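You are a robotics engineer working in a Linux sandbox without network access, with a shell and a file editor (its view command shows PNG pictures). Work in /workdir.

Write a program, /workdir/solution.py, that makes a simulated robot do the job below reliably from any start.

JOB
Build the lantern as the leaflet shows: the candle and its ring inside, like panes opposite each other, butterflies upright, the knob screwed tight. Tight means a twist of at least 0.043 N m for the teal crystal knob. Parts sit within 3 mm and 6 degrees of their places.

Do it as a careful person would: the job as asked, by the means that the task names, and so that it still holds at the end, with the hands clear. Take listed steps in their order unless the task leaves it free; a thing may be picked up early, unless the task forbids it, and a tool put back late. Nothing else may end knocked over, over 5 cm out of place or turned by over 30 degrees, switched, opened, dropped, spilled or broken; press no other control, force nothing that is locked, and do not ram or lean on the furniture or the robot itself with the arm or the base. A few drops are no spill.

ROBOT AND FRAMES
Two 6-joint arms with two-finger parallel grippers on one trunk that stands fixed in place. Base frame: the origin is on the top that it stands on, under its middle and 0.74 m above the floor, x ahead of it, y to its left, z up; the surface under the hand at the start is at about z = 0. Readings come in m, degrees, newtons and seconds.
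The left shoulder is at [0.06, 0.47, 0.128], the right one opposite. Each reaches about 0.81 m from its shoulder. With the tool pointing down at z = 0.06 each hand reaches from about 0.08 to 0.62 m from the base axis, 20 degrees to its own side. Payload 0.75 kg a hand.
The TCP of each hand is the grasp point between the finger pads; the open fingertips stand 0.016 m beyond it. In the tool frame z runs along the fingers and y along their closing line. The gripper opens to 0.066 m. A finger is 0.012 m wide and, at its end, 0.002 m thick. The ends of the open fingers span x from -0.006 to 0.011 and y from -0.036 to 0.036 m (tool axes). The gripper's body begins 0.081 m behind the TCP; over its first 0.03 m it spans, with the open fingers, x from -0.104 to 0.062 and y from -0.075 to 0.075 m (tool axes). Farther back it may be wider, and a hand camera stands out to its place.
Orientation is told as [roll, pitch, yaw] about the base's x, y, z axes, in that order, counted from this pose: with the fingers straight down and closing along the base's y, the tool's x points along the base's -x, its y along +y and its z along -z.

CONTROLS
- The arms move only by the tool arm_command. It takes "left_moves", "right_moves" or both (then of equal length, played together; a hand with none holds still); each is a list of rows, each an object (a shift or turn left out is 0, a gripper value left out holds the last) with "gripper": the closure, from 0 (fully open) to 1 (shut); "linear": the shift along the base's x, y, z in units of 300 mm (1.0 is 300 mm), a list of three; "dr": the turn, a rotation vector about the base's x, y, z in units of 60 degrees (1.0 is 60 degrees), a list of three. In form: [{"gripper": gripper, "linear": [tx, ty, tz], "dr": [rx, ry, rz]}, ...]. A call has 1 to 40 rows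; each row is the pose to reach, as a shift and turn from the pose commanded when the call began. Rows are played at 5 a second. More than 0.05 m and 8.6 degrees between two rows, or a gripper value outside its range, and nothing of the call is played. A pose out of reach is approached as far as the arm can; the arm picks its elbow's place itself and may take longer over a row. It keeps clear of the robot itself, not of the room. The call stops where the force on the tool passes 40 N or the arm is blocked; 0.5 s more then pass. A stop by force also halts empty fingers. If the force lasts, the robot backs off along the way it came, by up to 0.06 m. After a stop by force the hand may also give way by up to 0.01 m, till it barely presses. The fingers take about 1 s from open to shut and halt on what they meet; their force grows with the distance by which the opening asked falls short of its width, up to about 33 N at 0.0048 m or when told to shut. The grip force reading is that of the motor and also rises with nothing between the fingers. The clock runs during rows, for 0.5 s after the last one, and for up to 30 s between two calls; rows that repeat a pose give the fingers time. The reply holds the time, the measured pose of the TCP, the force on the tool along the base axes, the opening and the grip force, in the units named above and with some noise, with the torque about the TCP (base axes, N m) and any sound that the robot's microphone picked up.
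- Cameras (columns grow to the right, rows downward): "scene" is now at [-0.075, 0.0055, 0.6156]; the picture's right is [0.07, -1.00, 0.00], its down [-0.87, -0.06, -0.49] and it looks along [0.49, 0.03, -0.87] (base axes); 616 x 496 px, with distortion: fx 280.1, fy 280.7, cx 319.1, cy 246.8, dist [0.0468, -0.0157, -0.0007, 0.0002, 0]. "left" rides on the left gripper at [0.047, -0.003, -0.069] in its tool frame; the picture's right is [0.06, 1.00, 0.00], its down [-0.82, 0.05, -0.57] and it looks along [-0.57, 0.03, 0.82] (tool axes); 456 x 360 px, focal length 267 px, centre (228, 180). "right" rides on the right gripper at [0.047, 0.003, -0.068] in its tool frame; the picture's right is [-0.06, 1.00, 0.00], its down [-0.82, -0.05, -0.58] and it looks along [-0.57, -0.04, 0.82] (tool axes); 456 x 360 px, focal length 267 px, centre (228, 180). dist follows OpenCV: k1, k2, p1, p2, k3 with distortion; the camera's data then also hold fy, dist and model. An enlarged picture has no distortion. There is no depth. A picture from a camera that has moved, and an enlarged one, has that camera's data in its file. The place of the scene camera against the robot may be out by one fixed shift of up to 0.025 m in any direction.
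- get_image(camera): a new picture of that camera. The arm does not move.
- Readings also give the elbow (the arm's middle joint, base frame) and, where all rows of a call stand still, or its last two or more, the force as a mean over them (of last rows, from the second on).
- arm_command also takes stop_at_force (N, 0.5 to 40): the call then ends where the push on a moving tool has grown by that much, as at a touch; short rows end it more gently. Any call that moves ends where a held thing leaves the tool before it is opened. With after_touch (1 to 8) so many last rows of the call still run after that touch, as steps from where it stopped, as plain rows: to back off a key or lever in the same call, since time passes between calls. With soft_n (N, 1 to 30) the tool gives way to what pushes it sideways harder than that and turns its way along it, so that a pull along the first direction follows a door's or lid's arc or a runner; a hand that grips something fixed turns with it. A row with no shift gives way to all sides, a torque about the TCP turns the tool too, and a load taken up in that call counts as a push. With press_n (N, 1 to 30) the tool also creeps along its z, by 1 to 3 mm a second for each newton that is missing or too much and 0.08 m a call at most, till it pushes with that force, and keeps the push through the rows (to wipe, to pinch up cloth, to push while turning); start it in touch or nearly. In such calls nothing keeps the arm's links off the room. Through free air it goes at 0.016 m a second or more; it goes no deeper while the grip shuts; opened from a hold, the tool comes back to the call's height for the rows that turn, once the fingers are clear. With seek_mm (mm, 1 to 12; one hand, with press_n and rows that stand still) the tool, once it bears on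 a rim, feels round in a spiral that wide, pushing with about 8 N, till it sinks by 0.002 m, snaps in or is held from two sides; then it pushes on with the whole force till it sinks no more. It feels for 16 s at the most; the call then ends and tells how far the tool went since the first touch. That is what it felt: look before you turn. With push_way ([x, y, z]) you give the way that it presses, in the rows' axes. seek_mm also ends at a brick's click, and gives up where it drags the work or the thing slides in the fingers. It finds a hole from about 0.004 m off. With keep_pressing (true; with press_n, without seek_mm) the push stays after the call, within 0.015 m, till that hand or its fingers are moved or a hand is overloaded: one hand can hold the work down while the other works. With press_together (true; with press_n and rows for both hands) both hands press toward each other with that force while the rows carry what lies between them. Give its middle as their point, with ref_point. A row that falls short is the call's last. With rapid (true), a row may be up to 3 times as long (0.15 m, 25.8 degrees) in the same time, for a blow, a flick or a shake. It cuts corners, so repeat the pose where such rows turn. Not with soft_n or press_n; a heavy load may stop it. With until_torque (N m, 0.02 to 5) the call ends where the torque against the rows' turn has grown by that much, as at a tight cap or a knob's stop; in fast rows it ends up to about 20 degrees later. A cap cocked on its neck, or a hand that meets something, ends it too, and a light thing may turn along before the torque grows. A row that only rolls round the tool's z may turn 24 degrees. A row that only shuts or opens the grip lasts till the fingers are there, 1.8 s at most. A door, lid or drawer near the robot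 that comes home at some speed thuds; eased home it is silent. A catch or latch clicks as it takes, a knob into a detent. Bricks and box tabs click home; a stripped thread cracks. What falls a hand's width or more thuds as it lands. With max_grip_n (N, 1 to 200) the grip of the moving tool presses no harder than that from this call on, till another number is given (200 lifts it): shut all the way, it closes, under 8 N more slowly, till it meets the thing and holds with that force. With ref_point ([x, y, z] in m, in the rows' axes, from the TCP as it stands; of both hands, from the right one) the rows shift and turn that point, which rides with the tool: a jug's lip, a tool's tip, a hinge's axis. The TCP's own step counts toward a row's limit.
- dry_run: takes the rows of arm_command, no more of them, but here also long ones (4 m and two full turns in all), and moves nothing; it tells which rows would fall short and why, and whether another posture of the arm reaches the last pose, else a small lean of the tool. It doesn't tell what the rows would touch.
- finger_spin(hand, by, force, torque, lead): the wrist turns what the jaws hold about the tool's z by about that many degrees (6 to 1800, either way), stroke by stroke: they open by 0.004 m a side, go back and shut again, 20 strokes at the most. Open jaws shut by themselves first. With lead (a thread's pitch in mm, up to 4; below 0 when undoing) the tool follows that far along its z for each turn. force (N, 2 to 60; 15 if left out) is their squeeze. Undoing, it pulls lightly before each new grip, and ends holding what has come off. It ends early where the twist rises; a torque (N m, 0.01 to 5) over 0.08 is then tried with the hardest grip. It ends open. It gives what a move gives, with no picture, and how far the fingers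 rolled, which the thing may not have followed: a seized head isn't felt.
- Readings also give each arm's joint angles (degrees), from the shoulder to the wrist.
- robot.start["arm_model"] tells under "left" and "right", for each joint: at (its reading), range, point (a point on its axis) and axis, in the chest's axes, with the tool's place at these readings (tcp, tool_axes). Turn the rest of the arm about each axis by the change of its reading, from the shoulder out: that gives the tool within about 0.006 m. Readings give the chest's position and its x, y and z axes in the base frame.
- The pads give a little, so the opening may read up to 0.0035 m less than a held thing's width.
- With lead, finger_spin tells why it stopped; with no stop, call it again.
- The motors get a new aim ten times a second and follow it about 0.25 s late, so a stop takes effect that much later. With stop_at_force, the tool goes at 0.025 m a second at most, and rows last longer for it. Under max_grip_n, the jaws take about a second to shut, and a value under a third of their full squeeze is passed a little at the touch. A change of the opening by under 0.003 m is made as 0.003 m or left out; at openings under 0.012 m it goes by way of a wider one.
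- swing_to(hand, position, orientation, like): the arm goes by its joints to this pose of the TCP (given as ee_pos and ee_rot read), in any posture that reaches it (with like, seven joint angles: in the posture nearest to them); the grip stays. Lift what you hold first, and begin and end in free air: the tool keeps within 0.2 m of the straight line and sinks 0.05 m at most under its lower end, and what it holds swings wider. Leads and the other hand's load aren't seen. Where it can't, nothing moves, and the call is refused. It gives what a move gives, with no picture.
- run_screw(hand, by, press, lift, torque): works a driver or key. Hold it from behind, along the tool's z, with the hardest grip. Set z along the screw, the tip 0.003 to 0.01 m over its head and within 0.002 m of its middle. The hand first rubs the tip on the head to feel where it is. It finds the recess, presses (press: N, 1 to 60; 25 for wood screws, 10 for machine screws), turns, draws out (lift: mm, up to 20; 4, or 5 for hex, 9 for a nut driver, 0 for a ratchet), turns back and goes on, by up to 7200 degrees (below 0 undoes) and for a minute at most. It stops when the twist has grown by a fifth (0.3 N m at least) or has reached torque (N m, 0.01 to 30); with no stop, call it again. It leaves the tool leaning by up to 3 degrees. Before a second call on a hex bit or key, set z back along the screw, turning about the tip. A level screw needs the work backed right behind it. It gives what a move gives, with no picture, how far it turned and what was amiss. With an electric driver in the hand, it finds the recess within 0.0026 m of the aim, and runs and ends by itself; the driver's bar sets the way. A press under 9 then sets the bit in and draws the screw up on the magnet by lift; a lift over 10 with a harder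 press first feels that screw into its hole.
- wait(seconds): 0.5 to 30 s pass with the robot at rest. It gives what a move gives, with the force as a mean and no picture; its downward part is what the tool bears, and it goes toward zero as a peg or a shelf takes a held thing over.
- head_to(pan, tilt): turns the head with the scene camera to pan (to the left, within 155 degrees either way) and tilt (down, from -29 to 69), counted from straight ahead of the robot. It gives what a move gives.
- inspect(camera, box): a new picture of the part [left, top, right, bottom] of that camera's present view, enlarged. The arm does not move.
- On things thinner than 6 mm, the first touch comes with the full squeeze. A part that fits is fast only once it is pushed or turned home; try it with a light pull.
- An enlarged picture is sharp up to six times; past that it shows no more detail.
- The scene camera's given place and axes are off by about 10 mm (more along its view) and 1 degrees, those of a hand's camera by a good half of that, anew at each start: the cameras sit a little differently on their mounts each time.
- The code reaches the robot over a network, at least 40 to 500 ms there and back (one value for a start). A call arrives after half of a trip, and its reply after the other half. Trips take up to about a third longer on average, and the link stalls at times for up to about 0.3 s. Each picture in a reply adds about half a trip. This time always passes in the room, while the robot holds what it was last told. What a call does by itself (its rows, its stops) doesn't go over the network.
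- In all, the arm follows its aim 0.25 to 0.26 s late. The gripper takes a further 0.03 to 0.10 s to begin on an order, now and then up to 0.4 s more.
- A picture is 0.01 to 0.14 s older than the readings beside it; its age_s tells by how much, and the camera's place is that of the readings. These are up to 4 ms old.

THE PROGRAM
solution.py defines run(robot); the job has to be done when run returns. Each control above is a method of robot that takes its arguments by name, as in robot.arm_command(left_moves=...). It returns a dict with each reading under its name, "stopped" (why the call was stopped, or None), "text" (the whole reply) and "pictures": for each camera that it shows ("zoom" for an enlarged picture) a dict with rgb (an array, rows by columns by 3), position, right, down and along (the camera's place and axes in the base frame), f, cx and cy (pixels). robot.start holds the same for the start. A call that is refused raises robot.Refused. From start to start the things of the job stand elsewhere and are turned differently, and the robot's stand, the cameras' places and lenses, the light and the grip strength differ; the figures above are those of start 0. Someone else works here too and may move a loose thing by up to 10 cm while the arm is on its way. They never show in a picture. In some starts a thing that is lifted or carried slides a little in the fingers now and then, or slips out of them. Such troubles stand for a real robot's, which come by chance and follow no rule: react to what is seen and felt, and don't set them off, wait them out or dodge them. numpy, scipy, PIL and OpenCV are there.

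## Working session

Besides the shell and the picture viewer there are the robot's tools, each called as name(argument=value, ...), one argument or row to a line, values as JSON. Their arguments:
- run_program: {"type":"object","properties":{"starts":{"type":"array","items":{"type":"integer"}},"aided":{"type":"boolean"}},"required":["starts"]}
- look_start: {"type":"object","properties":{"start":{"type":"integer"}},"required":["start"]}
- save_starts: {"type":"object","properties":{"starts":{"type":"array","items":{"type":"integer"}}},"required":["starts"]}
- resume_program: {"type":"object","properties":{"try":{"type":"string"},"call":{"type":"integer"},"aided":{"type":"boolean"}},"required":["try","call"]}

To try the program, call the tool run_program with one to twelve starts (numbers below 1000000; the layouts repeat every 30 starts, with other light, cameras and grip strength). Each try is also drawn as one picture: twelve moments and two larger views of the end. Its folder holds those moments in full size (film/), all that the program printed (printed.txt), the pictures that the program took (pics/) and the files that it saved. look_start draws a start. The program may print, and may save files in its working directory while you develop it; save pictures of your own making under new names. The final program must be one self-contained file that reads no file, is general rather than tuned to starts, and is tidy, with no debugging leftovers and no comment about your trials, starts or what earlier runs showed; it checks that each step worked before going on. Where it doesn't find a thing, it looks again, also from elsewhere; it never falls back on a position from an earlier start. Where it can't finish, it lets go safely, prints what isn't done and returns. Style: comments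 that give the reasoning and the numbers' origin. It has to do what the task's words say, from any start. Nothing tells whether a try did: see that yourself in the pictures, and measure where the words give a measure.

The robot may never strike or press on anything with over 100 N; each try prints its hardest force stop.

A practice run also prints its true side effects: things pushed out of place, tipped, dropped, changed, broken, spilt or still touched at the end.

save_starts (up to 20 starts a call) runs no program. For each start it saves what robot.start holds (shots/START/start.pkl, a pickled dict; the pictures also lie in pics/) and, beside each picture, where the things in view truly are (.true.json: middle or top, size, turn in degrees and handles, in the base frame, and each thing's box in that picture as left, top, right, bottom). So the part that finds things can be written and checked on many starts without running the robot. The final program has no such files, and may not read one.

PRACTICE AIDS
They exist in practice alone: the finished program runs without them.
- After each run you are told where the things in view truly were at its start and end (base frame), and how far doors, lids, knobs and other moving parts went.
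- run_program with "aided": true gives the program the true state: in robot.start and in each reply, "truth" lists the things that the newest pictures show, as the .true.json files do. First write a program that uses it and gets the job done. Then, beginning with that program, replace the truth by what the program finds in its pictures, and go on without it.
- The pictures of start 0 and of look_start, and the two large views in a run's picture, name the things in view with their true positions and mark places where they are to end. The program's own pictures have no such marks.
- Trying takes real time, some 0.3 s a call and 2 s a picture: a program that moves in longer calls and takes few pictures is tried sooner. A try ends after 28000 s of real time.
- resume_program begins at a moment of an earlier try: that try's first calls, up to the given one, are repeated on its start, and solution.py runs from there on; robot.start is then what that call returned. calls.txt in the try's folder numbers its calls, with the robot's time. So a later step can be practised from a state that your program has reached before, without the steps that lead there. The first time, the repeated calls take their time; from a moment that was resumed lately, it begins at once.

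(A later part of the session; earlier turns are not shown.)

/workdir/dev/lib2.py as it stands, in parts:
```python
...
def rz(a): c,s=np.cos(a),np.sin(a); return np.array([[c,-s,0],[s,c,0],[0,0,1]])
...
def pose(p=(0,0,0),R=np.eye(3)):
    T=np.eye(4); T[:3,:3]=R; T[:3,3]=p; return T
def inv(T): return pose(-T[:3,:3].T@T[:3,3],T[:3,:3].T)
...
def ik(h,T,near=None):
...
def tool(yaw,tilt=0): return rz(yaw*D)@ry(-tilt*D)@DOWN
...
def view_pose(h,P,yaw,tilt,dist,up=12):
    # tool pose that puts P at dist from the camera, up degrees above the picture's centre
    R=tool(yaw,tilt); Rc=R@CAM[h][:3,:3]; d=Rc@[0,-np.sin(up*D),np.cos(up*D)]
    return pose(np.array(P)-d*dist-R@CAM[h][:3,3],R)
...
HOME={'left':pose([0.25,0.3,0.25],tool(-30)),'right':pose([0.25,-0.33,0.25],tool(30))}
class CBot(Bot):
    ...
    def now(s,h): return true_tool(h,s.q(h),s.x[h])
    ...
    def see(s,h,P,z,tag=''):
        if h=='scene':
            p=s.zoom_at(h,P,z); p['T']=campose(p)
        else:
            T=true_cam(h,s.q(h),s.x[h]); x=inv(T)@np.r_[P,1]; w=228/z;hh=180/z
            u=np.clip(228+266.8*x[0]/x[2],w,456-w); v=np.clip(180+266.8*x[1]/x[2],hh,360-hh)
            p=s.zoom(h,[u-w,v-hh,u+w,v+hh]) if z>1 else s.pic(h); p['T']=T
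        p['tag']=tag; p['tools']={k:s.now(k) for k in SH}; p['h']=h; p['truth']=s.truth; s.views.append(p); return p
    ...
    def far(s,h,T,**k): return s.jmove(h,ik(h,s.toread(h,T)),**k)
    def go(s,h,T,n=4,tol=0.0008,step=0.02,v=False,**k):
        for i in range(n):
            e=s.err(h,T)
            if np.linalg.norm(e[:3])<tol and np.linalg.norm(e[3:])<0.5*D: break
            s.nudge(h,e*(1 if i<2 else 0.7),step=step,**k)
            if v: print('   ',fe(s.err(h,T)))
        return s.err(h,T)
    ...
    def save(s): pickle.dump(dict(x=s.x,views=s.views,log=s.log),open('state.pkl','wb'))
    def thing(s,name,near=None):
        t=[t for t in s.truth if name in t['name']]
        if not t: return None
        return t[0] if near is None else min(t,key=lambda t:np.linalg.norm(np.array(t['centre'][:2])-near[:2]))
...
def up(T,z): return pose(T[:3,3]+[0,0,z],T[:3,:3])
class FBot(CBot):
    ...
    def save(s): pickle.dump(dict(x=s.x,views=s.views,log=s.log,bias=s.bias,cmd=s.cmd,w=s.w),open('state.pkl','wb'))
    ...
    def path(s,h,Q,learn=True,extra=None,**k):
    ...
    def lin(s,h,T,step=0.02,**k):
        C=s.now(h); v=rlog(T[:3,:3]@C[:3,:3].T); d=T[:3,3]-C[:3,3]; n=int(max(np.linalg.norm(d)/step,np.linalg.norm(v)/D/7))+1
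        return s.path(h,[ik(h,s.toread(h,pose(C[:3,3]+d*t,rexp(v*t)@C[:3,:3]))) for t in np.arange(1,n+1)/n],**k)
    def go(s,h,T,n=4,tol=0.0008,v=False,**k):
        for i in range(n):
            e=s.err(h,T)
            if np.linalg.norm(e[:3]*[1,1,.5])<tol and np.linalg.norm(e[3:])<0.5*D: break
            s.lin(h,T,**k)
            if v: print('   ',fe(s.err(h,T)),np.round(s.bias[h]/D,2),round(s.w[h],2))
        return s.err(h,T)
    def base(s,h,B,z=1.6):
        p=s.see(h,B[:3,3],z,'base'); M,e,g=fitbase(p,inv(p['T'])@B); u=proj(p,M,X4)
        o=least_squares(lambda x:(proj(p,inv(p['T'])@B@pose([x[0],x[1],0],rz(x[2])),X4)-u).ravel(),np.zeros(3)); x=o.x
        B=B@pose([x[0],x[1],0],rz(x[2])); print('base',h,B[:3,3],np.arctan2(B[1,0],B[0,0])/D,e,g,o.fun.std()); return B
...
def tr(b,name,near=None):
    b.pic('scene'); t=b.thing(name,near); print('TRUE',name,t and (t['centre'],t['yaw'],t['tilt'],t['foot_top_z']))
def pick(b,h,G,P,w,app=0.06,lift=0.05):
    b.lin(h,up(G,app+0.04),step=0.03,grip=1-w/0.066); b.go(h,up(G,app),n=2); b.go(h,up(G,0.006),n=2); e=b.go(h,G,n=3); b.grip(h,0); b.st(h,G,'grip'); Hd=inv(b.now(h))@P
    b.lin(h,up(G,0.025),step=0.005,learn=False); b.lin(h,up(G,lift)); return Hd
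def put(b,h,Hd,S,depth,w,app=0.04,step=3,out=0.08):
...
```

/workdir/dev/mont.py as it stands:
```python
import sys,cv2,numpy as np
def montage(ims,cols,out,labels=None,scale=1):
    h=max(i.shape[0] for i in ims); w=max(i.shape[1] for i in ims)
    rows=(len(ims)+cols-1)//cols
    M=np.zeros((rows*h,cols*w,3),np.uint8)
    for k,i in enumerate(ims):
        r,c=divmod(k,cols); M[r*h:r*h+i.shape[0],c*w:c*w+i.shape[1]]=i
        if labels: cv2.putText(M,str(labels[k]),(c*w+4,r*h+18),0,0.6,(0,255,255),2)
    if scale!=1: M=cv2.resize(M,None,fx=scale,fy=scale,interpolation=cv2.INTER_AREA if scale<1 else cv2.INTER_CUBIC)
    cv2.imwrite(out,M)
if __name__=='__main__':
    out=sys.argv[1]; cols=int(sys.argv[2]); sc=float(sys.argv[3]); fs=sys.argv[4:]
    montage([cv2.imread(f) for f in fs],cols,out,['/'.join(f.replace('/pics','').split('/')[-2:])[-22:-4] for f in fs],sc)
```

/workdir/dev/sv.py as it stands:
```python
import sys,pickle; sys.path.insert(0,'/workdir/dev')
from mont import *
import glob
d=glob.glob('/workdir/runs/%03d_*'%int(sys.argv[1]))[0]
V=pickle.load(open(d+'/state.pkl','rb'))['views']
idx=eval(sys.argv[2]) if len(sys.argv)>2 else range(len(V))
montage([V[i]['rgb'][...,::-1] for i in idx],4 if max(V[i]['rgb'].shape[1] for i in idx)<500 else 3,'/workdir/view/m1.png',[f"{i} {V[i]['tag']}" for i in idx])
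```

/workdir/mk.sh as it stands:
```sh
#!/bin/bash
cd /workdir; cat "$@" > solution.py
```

View /workdir/runs/014_start22/film.png

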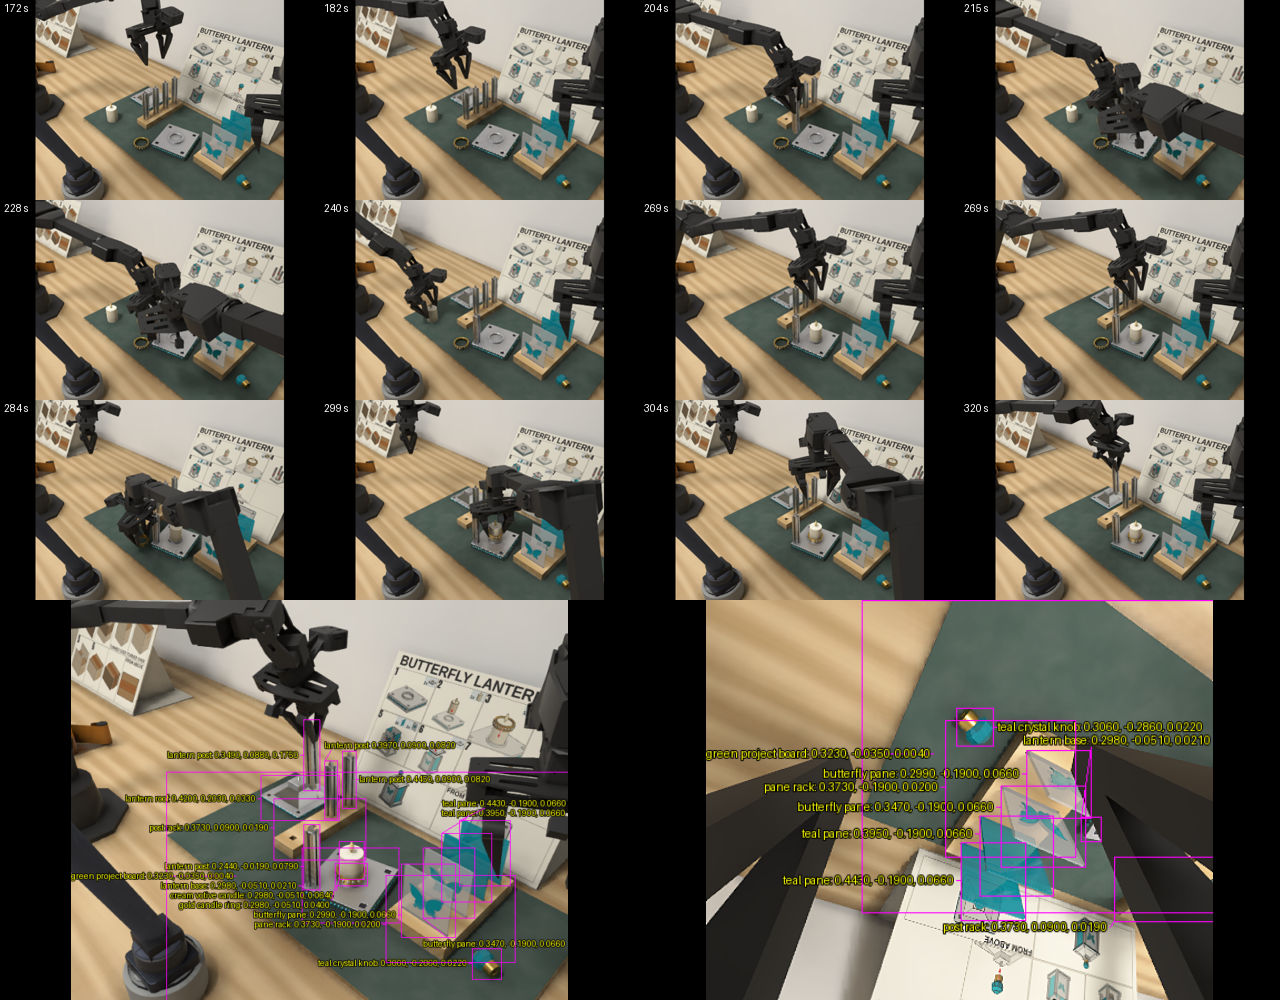

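```bash
cd /workdir && cat > exp/e9.py <<'E'
def run(robot):
  b=FBot(robot,14); h='left'; o='right'
  try:
    B=pose([0.298,-0.051,0.028],rz(15.2*D))
    tr(b,'lantern post',[0.349,0.09]); t=b.thing('lantern post',[0.349,0.09])
    Hd=inv(pose([0.349-.0007,0.09+.0015,0.122+.0033],tool(0,20)))@pose([0.349,0.09+.0015,0.017])
    for x,c,tilt in ((None,(-1,-1),20),(0.397,(1,-1),35),(0.445,(1,1),20)):
        if x:
            b.lin(h,pose([0.33,0.06,0.24],tool(-30,tilt)))
            G=pose([x,0.09,0.122],tool(0,tilt)); Hd=pick(b,h,G,pose([x,0.09,0.017]),0.04,0.06,0.14); Hd[1,3]=0
        else: b.lin(h,up(b.now(h),0.04))
        S=B@pose([c[0]*0.044,c[1]*0.044,0],rz(-90*D))
        if x is None:
            b.lin(h,pose([0.22,0.03,0.26],tool(-60,20))); b.lin(h,pose([0.2,-0.03,0.2],tool(-75,20))); b.lin(h,pose([0.21,-0.09,0.165],tool(-75,20)))
        elif c==(1,-1):
            b.lin(h,pose([0.35,0.02,0.26],tool(-75,tilt)));b.lin(h,pose([0.35,0.0,0.19],tool(-75,tilt)))
        else:
            b.lin(h,pose([0.33,0.02,0.26],tool(-75,tilt)))
        b.go(h,up(S@inv(Hd),0.02),n=2)
        B=b.base(h,B,1.2); S=B@pose([c[0]*0.044,c[1]*0.044,0],rz(-90*D))
        if c==(1,1):
            for d in ((1.5,0),(0,2),(-2.5,0),(0,-3.5)):
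                print('offset',d); put(b,h,Hd,S@pose([d[0]*1e-3,d[1]*1e-3,0]),0.013,None,0.02); tr(b,'base'); B=b.base(h,B,1.2); S=B@pose([c[0]*0.044,c[1]*0.044,0],rz(-90*D))
        put(b,h,Hd,S,0.013,0.04,0.02,out=0.045); tr(b,'lantern post',S[:3,3])
        b.lin(h,b.now(h)@pose([0,0,-0.04]))
    b.far(h,HOME[h])
  finally: b.save()
E
./mk.sh dev/lib2.py exp/e9.py
```

```text
(no output)
```

resume_program(
  try="014_start22",
  call=293,
  aided=true,
)

```text
start 22: the program ran to its end; ended at 493 s after 178 calls; force stops 0; side effects: none; picture: runs/015_start22/film.png
truly, at the start (base frame, m): lantern base middle [0.323, -0.035, 0.021], turned -90.0 degrees; cream votive candle middle [0.231, 0.196, 0.045], turned -7.0 degrees; gold candle ring middle [0.217, 0.022, 0.014], turned 137.0 degrees; lantern post middle [0.301, 0.09, 0.082], turned -90.0 degrees; butterfly pane middle [0.299, -0.19, 0.066], turned -90.0 degrees; lantern post middle [0.349, 0.09, 0.082], turned -90.0 degrees; teal pane middle [0.395, -0.19, 0.066], turned -90.0 degrees; lantern post middle [0.397, 0.09, 0.082], turned -90.0 degrees; butterfly pane middle [0.347, -0.19, 0.066], turned -90.0 degrees; lantern post middle [0.445, 0.09, 0.082], turned -90.0 degrees; teal pane middle [0.443, -0.19, 0.066], turned -90.0 degrees; lantern roof middle [0.42, 0.203, 0.033], turned -90.0 degrees; teal crystal knob middle [0.306, -0.286, 0.022], turned -107.0 degrees; post rack middle [0.373, 0.09, 0.019], turned -90.0 degrees; green project board middle [0.323, -0.035, 0.004], turned -90.0 degrees; pane rack middle [0.373, -0.19, 0.02], turned -90.0 degrees
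truly, at the end (base frame, m): lantern base middle [0.298, -0.051, 0.021], turned -76.0 degrees; cream votive candle middle [0.298, -0.051, 0.064], turned -23.0 degrees; gold candle ring middle [0.298, -0.051, 0.04], turned 92.0 degrees; lantern post middle [0.244, -0.019, 0.079], turned -166.0 degrees; butterfly pane middle [0.299, -0.19, 0.066], turned -90.0 degrees; lantern post middle [0.313, -0.152, 0.04], turned -151.0 degrees; teal pane middle [0.395, -0.19, 0.066], turned -90.0 degrees; lantern post middle [0.352, -0.088, 0.079], turned -166.0 degrees; butterfly pane middle [0.347, -0.19, 0.066], turned -90.0 degrees; lantern post middle [0.337, -0.039, 0.072], turned -168.0 degrees; teal pane middle [0.443, -0.19, 0.066], turned -90.0 degrees; lantern roof middle [0.42, 0.203, 0.033], turned -90.0 degrees; teal crystal knob middle [0.306, -0.286, 0.022], turned -108.0 degrees; pane rack middle [0.373, -0.19, 0.02], turned -90.0 degrees; post rack middle [0.373, 0.089, 0.019], turned -90.0 degrees; green project board middle [0.323, -0.035, 0.004], turned -90.0 degrees
 90, [0.032, 0.048])
   grip  -0.3   1.8   0.3 |  0.39  0.09  0.51 lag [ 0.09  1.41  0.36  0.09 -0.47  0.12] [5.4, -9.9, 0.3] 0.0152 []
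  return _methods._mean(a, axis=axis, dtype=dtype,
  ret = ret.dtype.type(ret / rcount)
base left [ 0.2946 -0.0538  0.028 ] 17.15927106685927 nan 0.0 49.45013420027132
  hover  -0.3  -0.2   0.6 | -0.17 -0.12 -0.39
   0:0.7(0.8 0.8) -3:0.0(-0.4 2.1) -6:-0.0(-0.6 2.4) -9:0.4(-0.4 3.0)
TRUE lantern post ([0.351, -0.083, 0.079], -166.0, 0, [0.015, 0.144])
   grip   0.2  -0.3   0.1 | -0.08  0.07 -0.16 lag [ 0.03  1.55 -0.19  0.18 -0.03 -0.12] [7.7, -6.7, 0.4] 0.0152 []
base left [ 0.3023 -0.0676  0.028 ] 14.883558916983896 0.11894999807015061 0.47 1.2721349552959615
offset (1.5, 0)
  hover   0.4   0.8  -0.0 |  0.14 -0.24  0.07
   0:0.1(-1.0 -0.0) -3:-0.2(-1.1 2.1) -6:-0.2(-1.3 2.9) -9:-0.0(-1.6 3.8)
TRUE base ([0.298, -0.051, 0.021], -76.0, 0, [0.008, 0.034])
base left [ 0.2991 -0.0599  0.028 ] 15.459685229972369 0.24715099614390112 0.45 18.05291480635038
offset (0, 2)
  hover  -0.4   0.3  -0.2 |  0.07  0.04  0.01
   0:0.5(-0.6 -0.2) -3:-1.6(-1.0 -0.4) -6:-5.1(-0.1 -0.3) -9:-8.2(-0.2 -0.1) -12:-8.3(-0.6 1.3) -15:-8.4(-0.8 1.7)
TRUE base ([0.298, -0.051, 0.021], -76.0, 0, [0.008, 0.034])
base left [ 0.2968 -0.0451  0.028 ] 16.589669679783714 0.24342430714371724 0.48 4.699960583397604
offset (-2.5, 0)
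  hover  -0.2   0.0  -0.8 |  0.05  0.04  0.19
   0:-1.2(-1.1 0.6) -3:-1.7(-0.8 0.9) -6:-1.5(-0.6 1.6) -9:-9.4(-0.6 0.7) -12:-9.5(-0.6 0.7) -15:-13.2(-1.1 1.7)
TRUE base ([0.298, -0.051, 0.021], -76.0, 0, [0.008, 0.034])
base left [ 0.3017 -0.0517  0.028 ] 19.50393498105319 0.48616063386561237 0.47 5.729292005664948
offset (0, -3.5)
  hover  -0.6  -0.9   0.7 | -0.25  0.14 -0.17
   0:0.3(-0.2 -0.4) -3:-0.9(-0.3 0.4) -6:-1.3(-0.4 2.9) -9:-1.8(-0.9 3.6)
TRUE base ([0.298, -0.051, 0.021], -76.0, 0, [0.008, 0.034])
base left [ 0.304  -0.0635  0.028 ] 18.886532262003712 0.19898820148547913 0.41 6.578519283693921
  hover   0.1  -1.4   1.4 |  0.08 -0.17 -0.22
   0:1.2(-0.8 0.0) -3:-2.0(-0.4 1.2) -6:-2.2(-0.7 1.6) -9:-2.7(-1.3 3.3)
TRUE lantern post ([0.337, -0.039, 0.072], -168.0, 44, [0.02, 0.124])
```

```bash
cd /workdir && head -8 runs/015_start22/printed.txt | cut -c1-200; sed -i 's/B=b.base(h,B,1.2); //g; s/rz(15.2\*D)/rz(14.4*D)/' exp/e9.py && ./mk.sh dev/lib2.py exp/e9.py
```

```text
TRUE lantern post ([0.348, 0.088, 0.176], -90.0, 1, [0.111, 0.24])
base left [ 0.299  -0.0497  0.028 ] 11.389656388215867 0.004068031926290336 0.5 4.66361701586605
  hover   0.6   0.4   2.2 | -0.08 -0.11  0.14
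   0:0.9(0.1 0.8) -3:0.7(0.3 0.1) -6:0.8(0.4 1.0)
TRUE lantern post ([0.313, -0.152, 0.04], -151.0, 90, [0.032, 0.048])
   grip  -0.3   1.8   0.3 |  0.39  0.09  0.51 lag [ 0.09  1.41  0.36  0.09 -0.47  0.12] [5.4, -9.9, 0.3] 0.0152 []
numpy/_core/fromnumeric.py:3860: RuntimeWarning: Mean of empty slice.
  return _methods._mean(a, axis=axis, dtype=dtype,
```

resume_program(
  try="014_start22",
  call=293,
  aided=true,
)

```text
start 22: the program ran to its end; ended at 487 s after 167 calls; force stops 0; side effects: none; picture: runs/016_start22/film.png
truly, at the start (base frame, m): lantern base middle [0.323, -0.035, 0.021], turned -90.0 degrees; cream votive candle middle [0.231, 0.196, 0.045], turned -7.0 degrees; gold candle ring middle [0.217, 0.022, 0.014], turned 137.0 degrees; lantern post middle [0.301, 0.09, 0.082], turned -90.0 degrees; butterfly pane middle [0.299, -0.19, 0.066], turned -90.0 degrees; lantern post middle [0.349, 0.09, 0.082], turned -90.0 degrees; teal pane middle [0.395, -0.19, 0.066], turned -90.0 degrees; lantern post middle [0.397, 0.09, 0.082], turned -90.0 degrees; butterfly pane middle [0.347, -0.19, 0.066], turned -90.0 degrees; lantern post middle [0.445, 0.09, 0.082], turned -90.0 degrees; teal pane middle [0.443, -0.19, 0.066], turned -90.0 degrees; lantern roof middle [0.42, 0.203, 0.033], turned -90.0 degrees; teal crystal knob middle [0.306, -0.286, 0.022], turned -107.0 degrees; post rack middle [0.373, 0.09, 0.019], turned -90.0 degrees; green project board middle [0.323, -0.035, 0.004], turned -90.0 degrees; pane rack middle [0.373, -0.19, 0.02], turned -90.0 degrees
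truly, at the end (base frame, m): lantern base middle [0.298, -0.051, 0.021], turned -76.0 degrees; cream votive candle middle [0.298, -0.051, 0.064], turned -23.0 degrees; gold candle ring middle [0.298, -0.051, 0.04], turned 92.0 degrees; lantern post middle [0.244, -0.019, 0.079], turned -166.0 degrees; butterfly pane middle [0.299, -0.19, 0.066], turned -90.0 degrees; lantern post middle [0.266, -0.104, 0.079], turned -165.0 degrees; teal pane middle [0.395, -0.19, 0.066], turned -90.0 degrees; lantern post middle [0.351, -0.083, 0.079], turned -166.0 degrees; butterfly pane middle [0.347, -0.19, 0.066], turned -90.0 degrees; lantern post middle [0.337, -0.012, 0.036], turned -161.0 degrees; teal pane middle [0.443, -0.19, 0.066], turned -90.0 degrees; lantern roof middle [0.42, 0.203, 0.033], turned -90.0 degrees; teal crystal knob middle [0.306, -0.286, 0.022], turned -108.0 degrees; pane rack middle [0.373, -0.19, 0.02], turned -90.0 degrees; post rack middle [0.373, 0.09, 0.019], turned -90.0 degrees; green project board middle [0.323, -0.035, 0.004], turned -90.0 degrees
TRUE lantern post ([0.348, 0.088, 0.176], -90.0, 1, [0.111, 0.24])
  hover   0.2   0.3   0.0 | -0.00 -0.04  0.02
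   0:2.3(0.0 0.7) -3:-3.8(-0.6 0.2) -6:-3.8(-0.6 0.6) -9:-11.3(-0.6 0.2) -12:-12.3(-0.5 -0.0) -15:-12.3(-0.1 0.6)
TRUE lantern post ([0.266, -0.104, 0.079], -165.0, 0, [0.015, 0.144])
   grip  -1.2   0.0  -3.2 |  0.55  0.17  0.13 lag [ 0.04  1.97 -0.2  -0.17 -0.23  0.2 ] [7.9, -16.7, 0.4] 0.0149 []
  hover  -0.7  -0.8  -0.4 |  0.00  0.20 -0.41
   0:0.1(0.8 0.1) -3:-1.7(0.1 1.3) -6:-5.3(0.2 0.8) -9:-10.6(0.4 0.1) -12:-11.1(0.4 0.1) -15:-12.6(0.4 0.6)
TRUE lantern post ([0.351, -0.084, 0.079], -165.0, 0, [0.015, 0.144])
   grip  -0.8  -0.6  -1.0 |  0.01 -0.04 -0.21 lag [ 0.15  2.53  0.15  0.08  0.02 -0.15] [-1.6, 2.0, -2.9] 0.0152 []
offset (1.5, 0)
  hover   0.4   0.1   0.6 | -0.15 -0.12 -0.01
   0:0.9(-0.3 0.7) -3:-4.6(-0.3 0.8) -6:-5.6(-0.0 0.3) -9:-9.4(0.1 0.8) -12:-12.2(0.1 1.0) -15:-12.4(0.2 1.0)
TRUE base ([0.298, -0.051, 0.021], -76.0, 0, [0.008, 0.034])
offset (0, 2)
  hover  -0.3   0.1  -0.7 |  0.12  0.12  0.01
   0:-0.1(0.1 0.5) -3:-1.3(1.2 1.6) -6:-6.6(1.0 1.9) -9:-8.7(1.0 1.8) -12:-11.5(1.3 1.3) -15:-12.6(1.3 1.1)
TRUE base ([0.298, -0.051, 0.021], -76.0, 0, [0.008, 0.034])
offset (-2.5, 0)
  hover   0.3   0.2   0.7 | -0.07 -0.01 -0.06
   0:0.7(0.5 -0.0) -3:0.4(-0.1 1.2) -6:-0.1(-0.5 2.5) -9:-0.3(-1.2 4.0)
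TRUE base ([0.298, -0.051, 0.021], -76.0, 0, [0.008, 0.034])
offset (0, -3.5)
  hover  -0.2  -0.1   0.3 | -0.28 -0.04 -0.05
   0:3.0(0.1 1.4) -3:0.1(1.0 1.8) -6:-0.3(0.8 3.3) -9:-0.3(0.6 3.9)
TRUE base ([0.298, -0.051, 0.021], -76.0, 0, [0.008, 0.034])
  hover  -1.0   0.3  -0.1 |  0.22  0.14  0.11
   0:-0.7(-1.7 0.1) -3:-0.6(-1.2 0.3) -6:-0.7(-1.2 0.3) -9:-0.9(-1.7 2.0)
TRUE lantern post ([0.337, -0.012, 0.036], -161.0, 90, [0.028, 0.044])
```

```bash
cd /workdir && sed -i 's/for d in ((1.5,0),(0,2),(-2.5,0),(0,-3.5)):/for d in ():/' exp/e9.py && ./mk.sh dev/lib2.py exp/e9.py
```

```text
(no output)
```

resume_program(
  try="014_start22",
  call=293,
  aided=true,
)

```text
start 22: the program ran to its end; ended at 423 s after 95 calls; force stops 0; side effects: none; picture: runs/017_start22/film.png
truly, at the start (base frame, m): lantern base middle [0.323, -0.035, 0.021], turned -90.0 degrees; cream votive candle middle [0.231, 0.196, 0.045], turned -7.0 degrees; gold candle ring middle [0.217, 0.022, 0.014], turned 137.0 degrees; lantern post middle [0.301, 0.09, 0.082], turned -90.0 degrees; butterfly pane middle [0.299, -0.19, 0.066], turned -90.0 degrees; lantern post middle [0.349, 0.09, 0.082], turned -90.0 degrees; teal pane middle [0.395, -0.19, 0.066], turned -90.0 degrees; lantern post middle [0.397, 0.09, 0.082], turned -90.0 degrees; butterfly pane middle [0.347, -0.19, 0.066], turned -90.0 degrees; lantern post middle [0.445, 0.09, 0.082], turned -90.0 degrees; teal pane middle [0.443, -0.19, 0.066], turned -90.0 degrees; lantern roof middle [0.42, 0.203, 0.033], turned -90.0 degrees; teal crystal knob middle [0.306, -0.286, 0.022], turned -107.0 degrees; post rack middle [0.373, 0.09, 0.019], turned -90.0 degrees; green project board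 middle [0.323, -0.035, 0.004], turned -90.0 degrees; pane rack middle [0.373, -0.19, 0.02], turned -90.0 degrees
truly, at the end (base frame, m): lantern base middle [0.298, -0.051, 0.021], turned -76.0 degrees; cream votive candle middle [0.298, -0.051, 0.064], turned -23.0 degrees; gold candle ring middle [0.298, -0.051, 0.04], turned 92.0 degrees; lantern post middle [0.244, -0.019, 0.079], turned -166.0 degrees; butterfly pane middle [0.299, -0.19, 0.066], turned -90.0 degrees; lantern post middle [0.266, -0.105, 0.079], turned -165.0 degrees; teal pane middle [0.395, -0.19, 0.066], turned -90.0 degrees; lantern post middle [0.351, -0.083, 0.079], turned -165.0 degrees; butterfly pane middle [0.347, -0.19, 0.066], turned -90.0 degrees; lantern post middle [0.33, 0.002, 0.079], turned -166.0 degrees; teal pane middle [0.443, -0.19, 0.066], turned -90.0 degrees; lantern roof middle [0.42, 0.203, 0.033], turned -90.0 degrees; teal crystal knob middle [0.306, -0.286, 0.022], turned -108.0 degrees; pane rack middle [0.373, -0.19, 0.02], turned -90.0 degrees; post rack middle [0.373, 0.09, 0.019], turned -90.0 degrees; green project board middle [0.323, -0.035, 0.004], turned -90.0 degrees
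TRUE lantern post ([0.348, 0.088, 0.176], -90.0, 1, [0.111, 0.24])
  hover   0.3  -1.2   2.9 | -0.30 -0.10  0.02
   0:1.1(0.0 0.2) -3:-2.4(-0.2 -0.4) -6:-6.3(0.3 -1.0) -9:-10.1(0.2 -0.9) -12:-12.3(-0.1 0.6) -15:-12.3(-0.2 0.9)
TRUE lantern post ([0.266, -0.105, 0.079], -165.0, 0, [0.015, 0.144])
   grip   0.7   0.1  -5.3 |  0.62  0.06  0.20 lag [ 0.08  1.65  0.38 -0.24  0.04  0.27] [6.3, -12.1, -0.5] 0.0152 []
  hover  -0.0   0.2   0.4 |  0.04  0.04 -0.28
   0:-1.0(1.6 0.3) -3:-4.9(0.5 0.5) -6:-7.1(0.6 0.5) -9:-11.1(0.9 0.6) -12:-13.0(0.9 0.5) -15:-12.9(0.8 1.8)
TRUE lantern post ([0.351, -0.083, 0.079], -165.0, 0, [0.015, 0.144])
   grip  -1.4  -1.0  -3.2 |  0.03  0.06  0.19 lag [ 0.27  2.59  0.1  -0.06 -0.03  0.28] [-0.1, 0.2, -0.3] 0.0152 []
  hover  -0.1   0.1  -0.7 |  0.15  0.05 -0.05
   0:-0.1(-0.2 0.1) -3:-2.2(-0.4 0.5) -6:-6.8(-0.6 0.9) -9:-7.0(-0.3 1.2) -12:-10.5(-0.5 0.6) -15:-12.6(-0.3 0.8)
TRUE lantern post ([0.33, 0.002, 0.079], -166.0, 0, [0.015, 0.144])
```

```bash
cd /workdir && tail -1 runs/017_start22/calls.txt; cat > exp/e10.py <<'E'
def run(robot):
  b=FBot(robot,17); h='right'; o='left'
  try:
    B=pose([0.2978,-0.0512,0.028],rz(14.4*D))
    for v in ((60,-20,.22),(100,-10,.2),(20,10,.22)):
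        b.far(h,view_pose(h,B[:3,3]+[0,0,0.107],*v)); b.see(h,B[:3,3]+[0,0,0.1],1.3,'posts')
    b.far(o,view_pose(o,B[:3,3]+[0,0,0.13],-70,70,0.3))
    for x,c,yaw,offs in ((0.299,(1,0),15,()),(0.347,(-1,0),15,((0,1.5),(0,-1.5),(2,0),(-3,0),(0,3))),(0.395,(0,1),-75,()),(0.443,(0,-1),-75,())):
        tilt=15
        b.lin(h,pose([0.3,-0.19,0.22],tool(90,tilt)))
        G=pose([x,-0.19,0.108],tool(90,tilt)); b.lin(h,up(G,0.08),grip=0.5); b.see(h,G[:3,3],1,'rack')
        Hd=pick(b,h,G,pose([x,-0.19,0.014]),0.03,0.04,0.14); Hd[1,3]=0; tr(b,'pane',[x,-0.19]); print(b.now(h)@Hd); b.see(h,G[:3,3],1,'held')
        S=B@pose([c[0]*0.044,c[1]*0.044,0.107],rz((yaw-15)*D))
        b.lin(h,up(S@inv(Hd),0.025)); b.go(h,up(S@inv(Hd),0.015)); b.see(h,G[:3,3],1,'hover'); b.see(o,S[:3,3],2,'hover')
        for d in offs:
            print('offset',d); put(b,h,Hd,S@pose([d[0]*1e-3,d[1]*1e-3,0]),0.013,None,0.02); tr(b,'base')
        put(b,h,Hd,S,0.107,0.016,0.02,step=12,out=0.06); tr(b,'pane',S[:3,3]); tr(b,'base')
    b.far(o,HOME[o])
    for v in ((60,-20,.22),(100,-10,.2),(20,10,.22)):
        b.far(h,view_pose(h,B[:3,3]+[0,0,0.107],*v)); b.see(h,B[:3,3]+[0,0,0.1],1.3,'panes')
    b.far(h,HOME[h])
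  finally: b.save()
E
./mk.sh dev/lib2.py exp/e10.py
```

```text
388 423.0 s arm_command
```

resume_program(
  try="017_start22",
  call=388,
  aided=true,
)

```text
start 22: the program crashed; ended at 423 s after 0 calls; force stops 0; side effects: none; picture: runs/018_start22/film.png
truly, at the start (base frame, m): lantern base middle [0.323, -0.035, 0.021], turned -90.0 degrees; cream votive candle middle [0.231, 0.196, 0.045], turned -7.0 degrees; gold candle ring middle [0.217, 0.022, 0.014], turned 137.0 degrees; lantern post middle [0.301, 0.09, 0.082], turned -90.0 degrees; butterfly pane middle [0.299, -0.19, 0.066], turned -90.0 degrees; lantern post middle [0.349, 0.09, 0.082], turned -90.0 degrees; teal pane middle [0.395, -0.19, 0.066], turned -90.0 degrees; lantern post middle [0.397, 0.09, 0.082], turned -90.0 degrees; butterfly pane middle [0.347, -0.19, 0.066], turned -90.0 degrees; lantern post middle [0.445, 0.09, 0.082], turned -90.0 degrees; teal pane middle [0.443, -0.19, 0.066], turned -90.0 degrees; lantern roof middle [0.42, 0.203, 0.033], turned -90.0 degrees; teal crystal knob middle [0.306, -0.286, 0.022], turned -107.0 degrees; post rack middle [0.373, 0.09, 0.019], turned -90.0 degrees; green project board middle [0.323, -0.035, 0.004], turned -90.0 degrees; pane rack middle [0.373, -0.19, 0.02], turned -90.0 degrees
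truly, at the end (base frame, m): lantern base middle [0.298, -0.051, 0.021], turned -76.0 degrees; cream votive candle middle [0.298, -0.051, 0.064], turned -23.0 degrees; gold candle ring middle [0.298, -0.051, 0.04], turned 92.0 degrees; lantern post middle [0.244, -0.019, 0.079], turned -166.0 degrees; butterfly pane middle [0.299, -0.19, 0.066], turned -90.0 degrees; lantern post middle [0.266, -0.105, 0.079], turned -165.0 degrees; teal pane middle [0.395, -0.19, 0.066], turned -90.0 degrees; lantern post middle [0.351, -0.083, 0.079], turned -165.0 degrees; butterfly pane middle [0.347, -0.19, 0.066], turned -90.0 degrees; lantern post middle [0.33, 0.002, 0.079], turned -166.0 degrees; teal pane middle [0.443, -0.19, 0.066], turned -90.0 degrees; lantern roof middle [0.42, 0.203, 0.033], turned -90.0 degrees; teal crystal knob middle [0.306, -0.286, 0.022], turned -108.0 degrees; pane rack middle [0.373, -0.19, 0.02], turned -90.0 degrees; post rack middle [0.373, 0.09, 0.019], turned -90.0 degrees; green project board middle [0.323, -0.035, 0.004], turned -90.0 degrees
Traceback (most recent call last):
  File "solution.py", line 257, in run
    b.far(h,view_pose(h,B[:3,3]+[0,0,0.107],*v)); b.see(h,B[:3,3]+[0,0,0.1],1.3,'posts')
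    ~~~~~^^^^^^^^^^^^^^^^^^^^^^^^^^^^^^^^^^^^^^^
  File "solution.py", line 176, in far
    def far(s,h,T,**k): return s.jmove(h,ik(h,s.toread(h,T)),**k)
                                              ~~~~~~~~^^^^^
  File "solution.py", line 150, in toread
    for i in range(3): A=A@inv(true_tool(h,ik(h,A),s.x[h]))@T
                               ~~~~~~~~~^^^^^^^^^^^^^^^^^^
  File "solution.py", line 139, in true_tool
    return pose(SH[h]+x[18:21],rexp(x[21:24]))@pose(-SH[h])@fk(h,q+x[:6]+x[6:12]*grav(q))
                                                                 ~^~~~~~
TypeError: unsupported operand type(s) for +: 'NoneType' and 'float'
```

```bash
cd /workdir && cat > /tmp/r1.py <<'E'
import sys; sys.path.insert(0,'/workdir/dev')
from lib2 import *
B=pose([0.2978,-0.0512,0.028],rz(14.4*D))
def s(h,T):
    q=ik(h,T); return None if q is None else (np.round(q/D),T[:3,3])
for v in ((60,-10,.16),(60,10,.18),(100,0,.17),(20,10,.18),(60,25,.2)):
    print(v,s('right',view_pose('right',B[:3,3]+[0,0,0.107],*v)))
print(s('left',view_pose('left',B[:3,3]+[0,0,0.13],-70,60,0.3)))
for c,yaw in (((1,0),105),((-1,0),105),((0,1),15),((0,-1),15)):
  for t in (15,25):
    print(c,t,s('right',pose((B@[c[0]*.044,c[1]*.044,.107+.094+.025,1])[:3],tool(yaw,t))))
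print(s('right',pose([.443,-.19,.248],tool(90,15))))
E
python /tmp/r1.py
```

```text
(60, -10, 0.16) (array([ 61.,  36.,  39.,   0., 115.,   1.]), array([ 0.296 , -0.0515,  0.2144]))
(60, 10, 0.18) (array([61.,  9., 79., -0., 82.,  1.]), array([ 0.2766, -0.0842,  0.2259]))
(100, 0, 0.17) (array([ 59.,  22.,  60.,   0.,  97., -41.]), array([ 0.2995, -0.07  ,  0.2222]))
(20, 10, 0.18) (array([67., 14., 73., -7., 87., 47.]), array([ 0.2604, -0.0629,  0.2259]))
(60, 25, 0.2) (array([ 61.,  -7., 102.,  -1.,  60.,   1.]), array([ 0.2577, -0.116 ,  0.2261]))
(array([-57., -28., 141., -57.,  13.,  63.]), array([0.2199, 0.1497, 0.2016]))
(1, 0) 15 (array([ 52.,  27.,  47.,  12.,  96., -50.]), array([ 0.3404, -0.0403,  0.254 ]))
(1, 0) 25 (array([ 49.,  21.,  59.,  21.,  85., -55.]), array([ 0.3404, -0.0403,  0.254 ]))
(-1, 0) 15 (array([ 60.,  11.,  72.,  11.,  86., -45.]), array([ 0.2552, -0.0621,  0.254 ]))
(-1, 0) 25 (array([ 56.,   6.,  81.,  19.,  77., -50.]), array([ 0.2552, -0.0621,  0.254 ]))
(0, 1) 15 (array([ 68.,  28.,  46., -12.,  97.,  51.]), array([ 0.2869, -0.0086,  0.254 ]))
(0, 1) 25 (array([ 72.,  22.,  58., -21.,  86.,  56.]), array([ 0.2869, -0.0086,  0.254 ]))
(0, -1) 15 (array([ 61.,  11.,  72., -11.,  86.,  46.]), array([ 0.3087, -0.0938,  0.254 ]))
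(0, -1) 25 (array([ 65.,   6.,  81., -19.,  77.,  51.]), array([ 0.3087, -0.0938,  0.254 ]))
(array([ 31.,  18.,  63.,  13.,  91., -58.]), array([ 0.443, -0.19 ,  0.248]))
```

```bash
cd /workdir && sed -i 's/((60,-20,.22),(100,-10,.2),(20,10,.22))/((60,0,.17),(100,0,.17),(20,10,.18))/' exp/e10.py && ./mk.sh dev/lib2.py exp/e10.py
```

```text
(no output)
```

resume_program(
  try="017_start22",
  call=388,
  aided=true,
)

```text
start 22: the program ran to its end; ended at 706 s after 279 calls; force stops 0; side effects: none; picture: runs/019_start22/film.png
truly, at the start (base frame, m): lantern base middle [0.323, -0.035, 0.021], turned -90.0 degrees; cream votive candle middle [0.231, 0.196, 0.045], turned -7.0 degrees; gold candle ring middle [0.217, 0.022, 0.014], turned 137.0 degrees; lantern post middle [0.301, 0.09, 0.082], turned -90.0 degrees; butterfly pane middle [0.299, -0.19, 0.066], turned -90.0 degrees; lantern post middle [0.349, 0.09, 0.082], turned -90.0 degrees; teal pane middle [0.395, -0.19, 0.066], turned -90.0 degrees; lantern post middle [0.397, 0.09, 0.082], turned -90.0 degrees; butterfly pane middle [0.347, -0.19, 0.066], turned -90.0 degrees; lantern post middle [0.445, 0.09, 0.082], turned -90.0 degrees; teal pane middle [0.443, -0.19, 0.066], turned -90.0 degrees; lantern roof middle [0.42, 0.203, 0.033], turned -90.0 degrees; teal crystal knob middle [0.306, -0.286, 0.022], turned -107.0 degrees; post rack middle [0.373, 0.09, 0.019], turned -90.0 degrees; green project board middle [0.323, -0.035, 0.004], turned -90.0 degrees; pane rack middle [0.373, -0.19, 0.02], turned -90.0 degrees
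truly, at the end (base frame, m): lantern base middle [0.298, -0.051, 0.021], turned -76.0 degrees; cream votive candle middle [0.298, -0.05, 0.064], turned -23.0 degrees; gold candle ring middle [0.297, -0.051, 0.04], turned 92.0 degrees; lantern post middle [0.226, 0.05, 0.024], turned -167.0 degrees; butterfly pane middle [0.34, -0.039, 0.08], turned -76.0 degrees; lantern post middle [0.267, -0.108, 0.079], turned -166.0 degrees; teal pane middle [0.288, -0.008, 0.08], turned -165.0 degrees; lantern post middle [0.351, -0.083, 0.079], turned -171.0 degrees; butterfly pane middle [0.251, -0.052, 0.071], turned 104.0 degrees; lantern post middle [0.33, 0.003, 0.079], turned -167.0 degrees; teal pane middle [0.308, -0.089, 0.08], turned -173.0 degrees; lantern roof middle [0.42, 0.203, 0.033], turned -90.0 degrees; teal crystal knob middle [0.306, -0.286, 0.022], turned -108.0 degrees; pane rack middle [0.371, -0.19, 0.02], turned -90.0 degrees; post rack middle [0.373, 0.09, 0.019], turned -90.0 degrees; green project board middle [0.323, -0.035, 0.004], turned -90.0 degrees
.1(0.5 -0.0) -9:-10.8(0.3 0.1) -12:-12.8(0.3 0.0) -15:-15.6(0.4 -0.6)
TRUE base ([0.298, -0.051, 0.021], -76.0, 0, [0.008, 0.034])
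offset (-3, 0)
  hover  -0.1   0.1   0.6 | -0.09  0.07  0.05
   0:-1.0(-0.2 -1.2) -3:-1.2(0.1 -0.7) -6:-1.3(-0.1 -0.8) -9:-3.4(-0.2 -1.8) -12:-7.9(-0.7 -1.0) -15:-9.2(-1.1 -0.8)
TRUE base ([0.298, -0.051, 0.021], -76.0, 0, [0.008, 0.034])
offset (0, 3)
  hover   0.5  -1.2  -1.3 | -0.23  0.23 -0.01
   0:2.0(0.6 -1.4) -3:-3.1(0.2 -0.7) -6:-7.6(-0.1 0.1) -9:-11.1(-0.4 0.5) -12:-13.2(-0.1 1.5) -15:-15.6(-0.9 0.3)
TRUE base ([0.298, -0.051, 0.021], -76.0, 0, [0.008, 0.034])
  hover  -0.2   0.2   0.2 |  0.11  0.11 -0.15
   0:0.2(-0.5 0.6) -3:-2.4(-1.4 0.5) -6:-6.2(-1.2 0.9) -9:-11.4(-0.4 0.9) -21:-21.4(-0.6 0.9) -33:-34.4(-0.8 2.6) -45:-44.7(-1.3 1.4) -57:-56.6(-1.2 3.0) -69:-68.6(-1.3 3.4) -81:-82.0(-1.4 3.9) -93:-94.4(-0.9 5.1) -105:-104.1(-2.1 7.4) -108:-105.9(-2.1 3.8)
TRUE pane ([0.251, -0.052, 0.071], 104.0, 96, [0.027, 0.116])
TRUE base ([0.298, -0.051, 0.021], -76.0, 0, [0.008, 0.034])
   grip   0.2  -0.9   0.5 | -0.13 -0.28  0.08 lag [-0.06  1.71  0.21  0.19 -0.1  -0.17] [4.2, 1.6, -0.3] 0.0017 []
TRUE pane ([0.396, -0.192, 0.204], -90.0, 0, [0.151, 0.256])
[[ 0.9999  0.0115 -0.0024  0.3957]
 [-0.0114  0.9999  0.0048 -0.1923]
 [ 0.0025 -0.0047  1.      0.1515]
 [ 0.      0.      0.      1.    ]]
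  hover  -0.2   0.2   0.7 |  0.12  0.19  0.03
   0:0.4(0.1 -1.1) -3:-4.8(-1.2 -0.2) -6:-6.3(-1.5 -0.3) -9:-6.8(-1.5 -0.8) -21:-20.1(-1.8 -1.4) -33:-31.7(-1.5 -0.4) -45:-44.2(-1.1 0.0) -57:-58.8(-0.8 0.3) -69:-67.6(-0.9 0.4) -81:-80.2(-0.4 0.7) -93:-93.4(-0.6 -0.6) -105:-105.5(-0.7 -0.9) -108:-106.8(-1.2 -1.1)
TRUE pane ([0.288, -0.008, 0.08], -165.0, 1, [0.028, 0.132])
TRUE base ([0.298, -0.051, 0.021], -76.0, 0, [0.008, 0.034])
   grip  -0.0   0.1   0.1 | -0.04  0.34  0.03 lag [-0.01 -0.09 -0.06 -0.15 -0.2   0.04] [2.0, 0.9, 5.5] 0.0017 []
TRUE pane ([0.446, -0.189, 0.203], -90.0, 0, [0.151, 0.255])
[[ 0.9999  0.0068  0.009   0.4454]
 [-0.0068  1.      0.0037 -0.1893]
 [-0.0089 -0.0038  1.      0.1505]
 [ 0.      0.      0.      1.    ]]
  hover  -0.4   0.3   0.1 | -0.07  0.10 -0.23
   0:0.2(-0.1 -0.9) -3:0.0(-0.1 -0.9) -6:-4.8(0.3 -0.7) -9:-8.9(0.6 -0.6) -21:-20.0(0.4 -0.4) -33:-30.9(0.4 0.1) -45:-42.9(1.0 -0.2) -57:-54.6(1.1 -0.7) -69:-65.1(1.4 -0.4) -81:-75.4(1.5 -1.1) -93:-87.5(1.0 -1.9) -105:-98.1(0.7 -1.9)
TRUE pane ([0.308, -0.089, 0.08], -173.0, 0, [0.028, 0.132])
TRUE base ([0.298, -0.051, 0.021], -76.0, 0, [0.008, 0.034])
```

```bash
cd /workdir && head -32 runs/019_start22/printed.txt | cut -c1-330; python dev/sv.py 19 "range(12)"
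```

```text
   grip  -0.2   1.0   2.6 | -0.38 -0.20 -0.00 lag [-0.25  0.05  0.21  0.41 -0.45 -0.68] [1.3, -0.7, 4.5] 0.002 []
TRUE pane ([0.302, -0.19, 0.207], -90.0, 1, [0.154, 0.259])
[[ 1.      0.007  -0.0048  0.3022]
 [-0.0069  0.9999  0.0106 -0.1903]
 [ 0.0049 -0.0106  0.9999  0.1536]
 [ 0.      0.      0.      1.    ]]
  hover  -0.2   0.3  -0.3 | -0.01  0.01 -0.27
   0:0.5(-0.3 0.1) -3:-3.0(0.6 1.2) -6:-10.7(0.4 1.0) -9:-11.0(0.2 0.7) -21:-20.5(0.6 1.1) -33:-35.4(0.5 0.7) -45:-49.2(0.7 1.8) -57:-59.9(1.3 1.3) -69:-70.0(1.1 1.0) -81:-80.8(1.0 1.1) -93:-93.3(0.7 1.2) -105:-104.9(0.7 1.3) -108:-107.5(0.3 0.5)
TRUE pane ([0.34, -0.041, 0.08], -75.0, 0, [0.028, 0.132])
TRUE base ([0.298, -0.051, 0.021], -76.0, 0, [0.008, 0.034])
   grip   1.1  -0.3  -0.7 |  0.30 -0.08 -0.17 lag [ 0.18  0.24  0.18 -0.16  0.09  0.15] [-6.1, -4.8, -0.3] 0.0017 []
TRUE pane ([0.349, -0.191, 0.203], -90.0, 0, [0.151, 0.255])
[[ 0.9999  0.0149 -0.0025  0.3497]
 [-0.0149  0.9999  0.0016 -0.1903]
 [ 0.0025 -0.0016  1.      0.1499]
 [ 0.      0.      0.      1.    ]]
offset (0, 1.5)
  hover   0.2  -0.4   0.0 |  0.01  0.09 -0.05
   0:-0.9(0.7 -0.8) -3:-5.3(0.0 -0.7) -6:-5.5(-0.7 -0.8) -9:-9.8(-0.1 -0.9) -12:-12.1(0.3 -1.2) -15:-15.2(0.2 -1.2)
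TRUE base ([0.298, -0.051, 0.021], -76.0, 0, [0.008, 0.034])
offset (0, -1.5)
  hover   0.1   0.0  -1.6 |  0.04 -0.10  0.30
   0:4.4(-0.7 -0.9) -3:-0.9(-0.9 -1.3) -6:-4.7(-0.8 -1.3) -9:-7.7(0.2 -0.9) -12:-10.8(-0.2 -0.7) -15:-16.0(0.1 0.1)
TRUE base ([0.298, -0.051, 0.021], -76.0, 0, [0.008, 0.034])
offset (2, 0)
  hover   0.2  -0.1  -0.1 |  0.05 -0.10  0.00
   0:1.0(0.6 0.6) -3:-5.0(0.4 0.4) -6:-7.1(0.5 -0.0) -9:-10.8(0.3 0.1) -12:-12.8(0.3 0.0) -15:-15.6(0.4 -0.6)
TRUE base ([0.298, -0.051, 0.021], -76.0, 0, [0.008, 0.034])
offset (-3, 0)
  hover  -0.1   0.1   0.6 | -0.09  0.07  0.05
   0:-1.0(-0.2 -1.2) -3:-1.2(0.1 -0.7) -6:-1.3(-0.1 -0.8) -9:-3.4(-0.2 -1.8) -12:-7.9(-0.7 -1.0) -15:-9.2(-1.1 -0.8)
TRUE base ([0.298, -0.051, 0.021], -76.0, 0, [0.008, 0.034])
```

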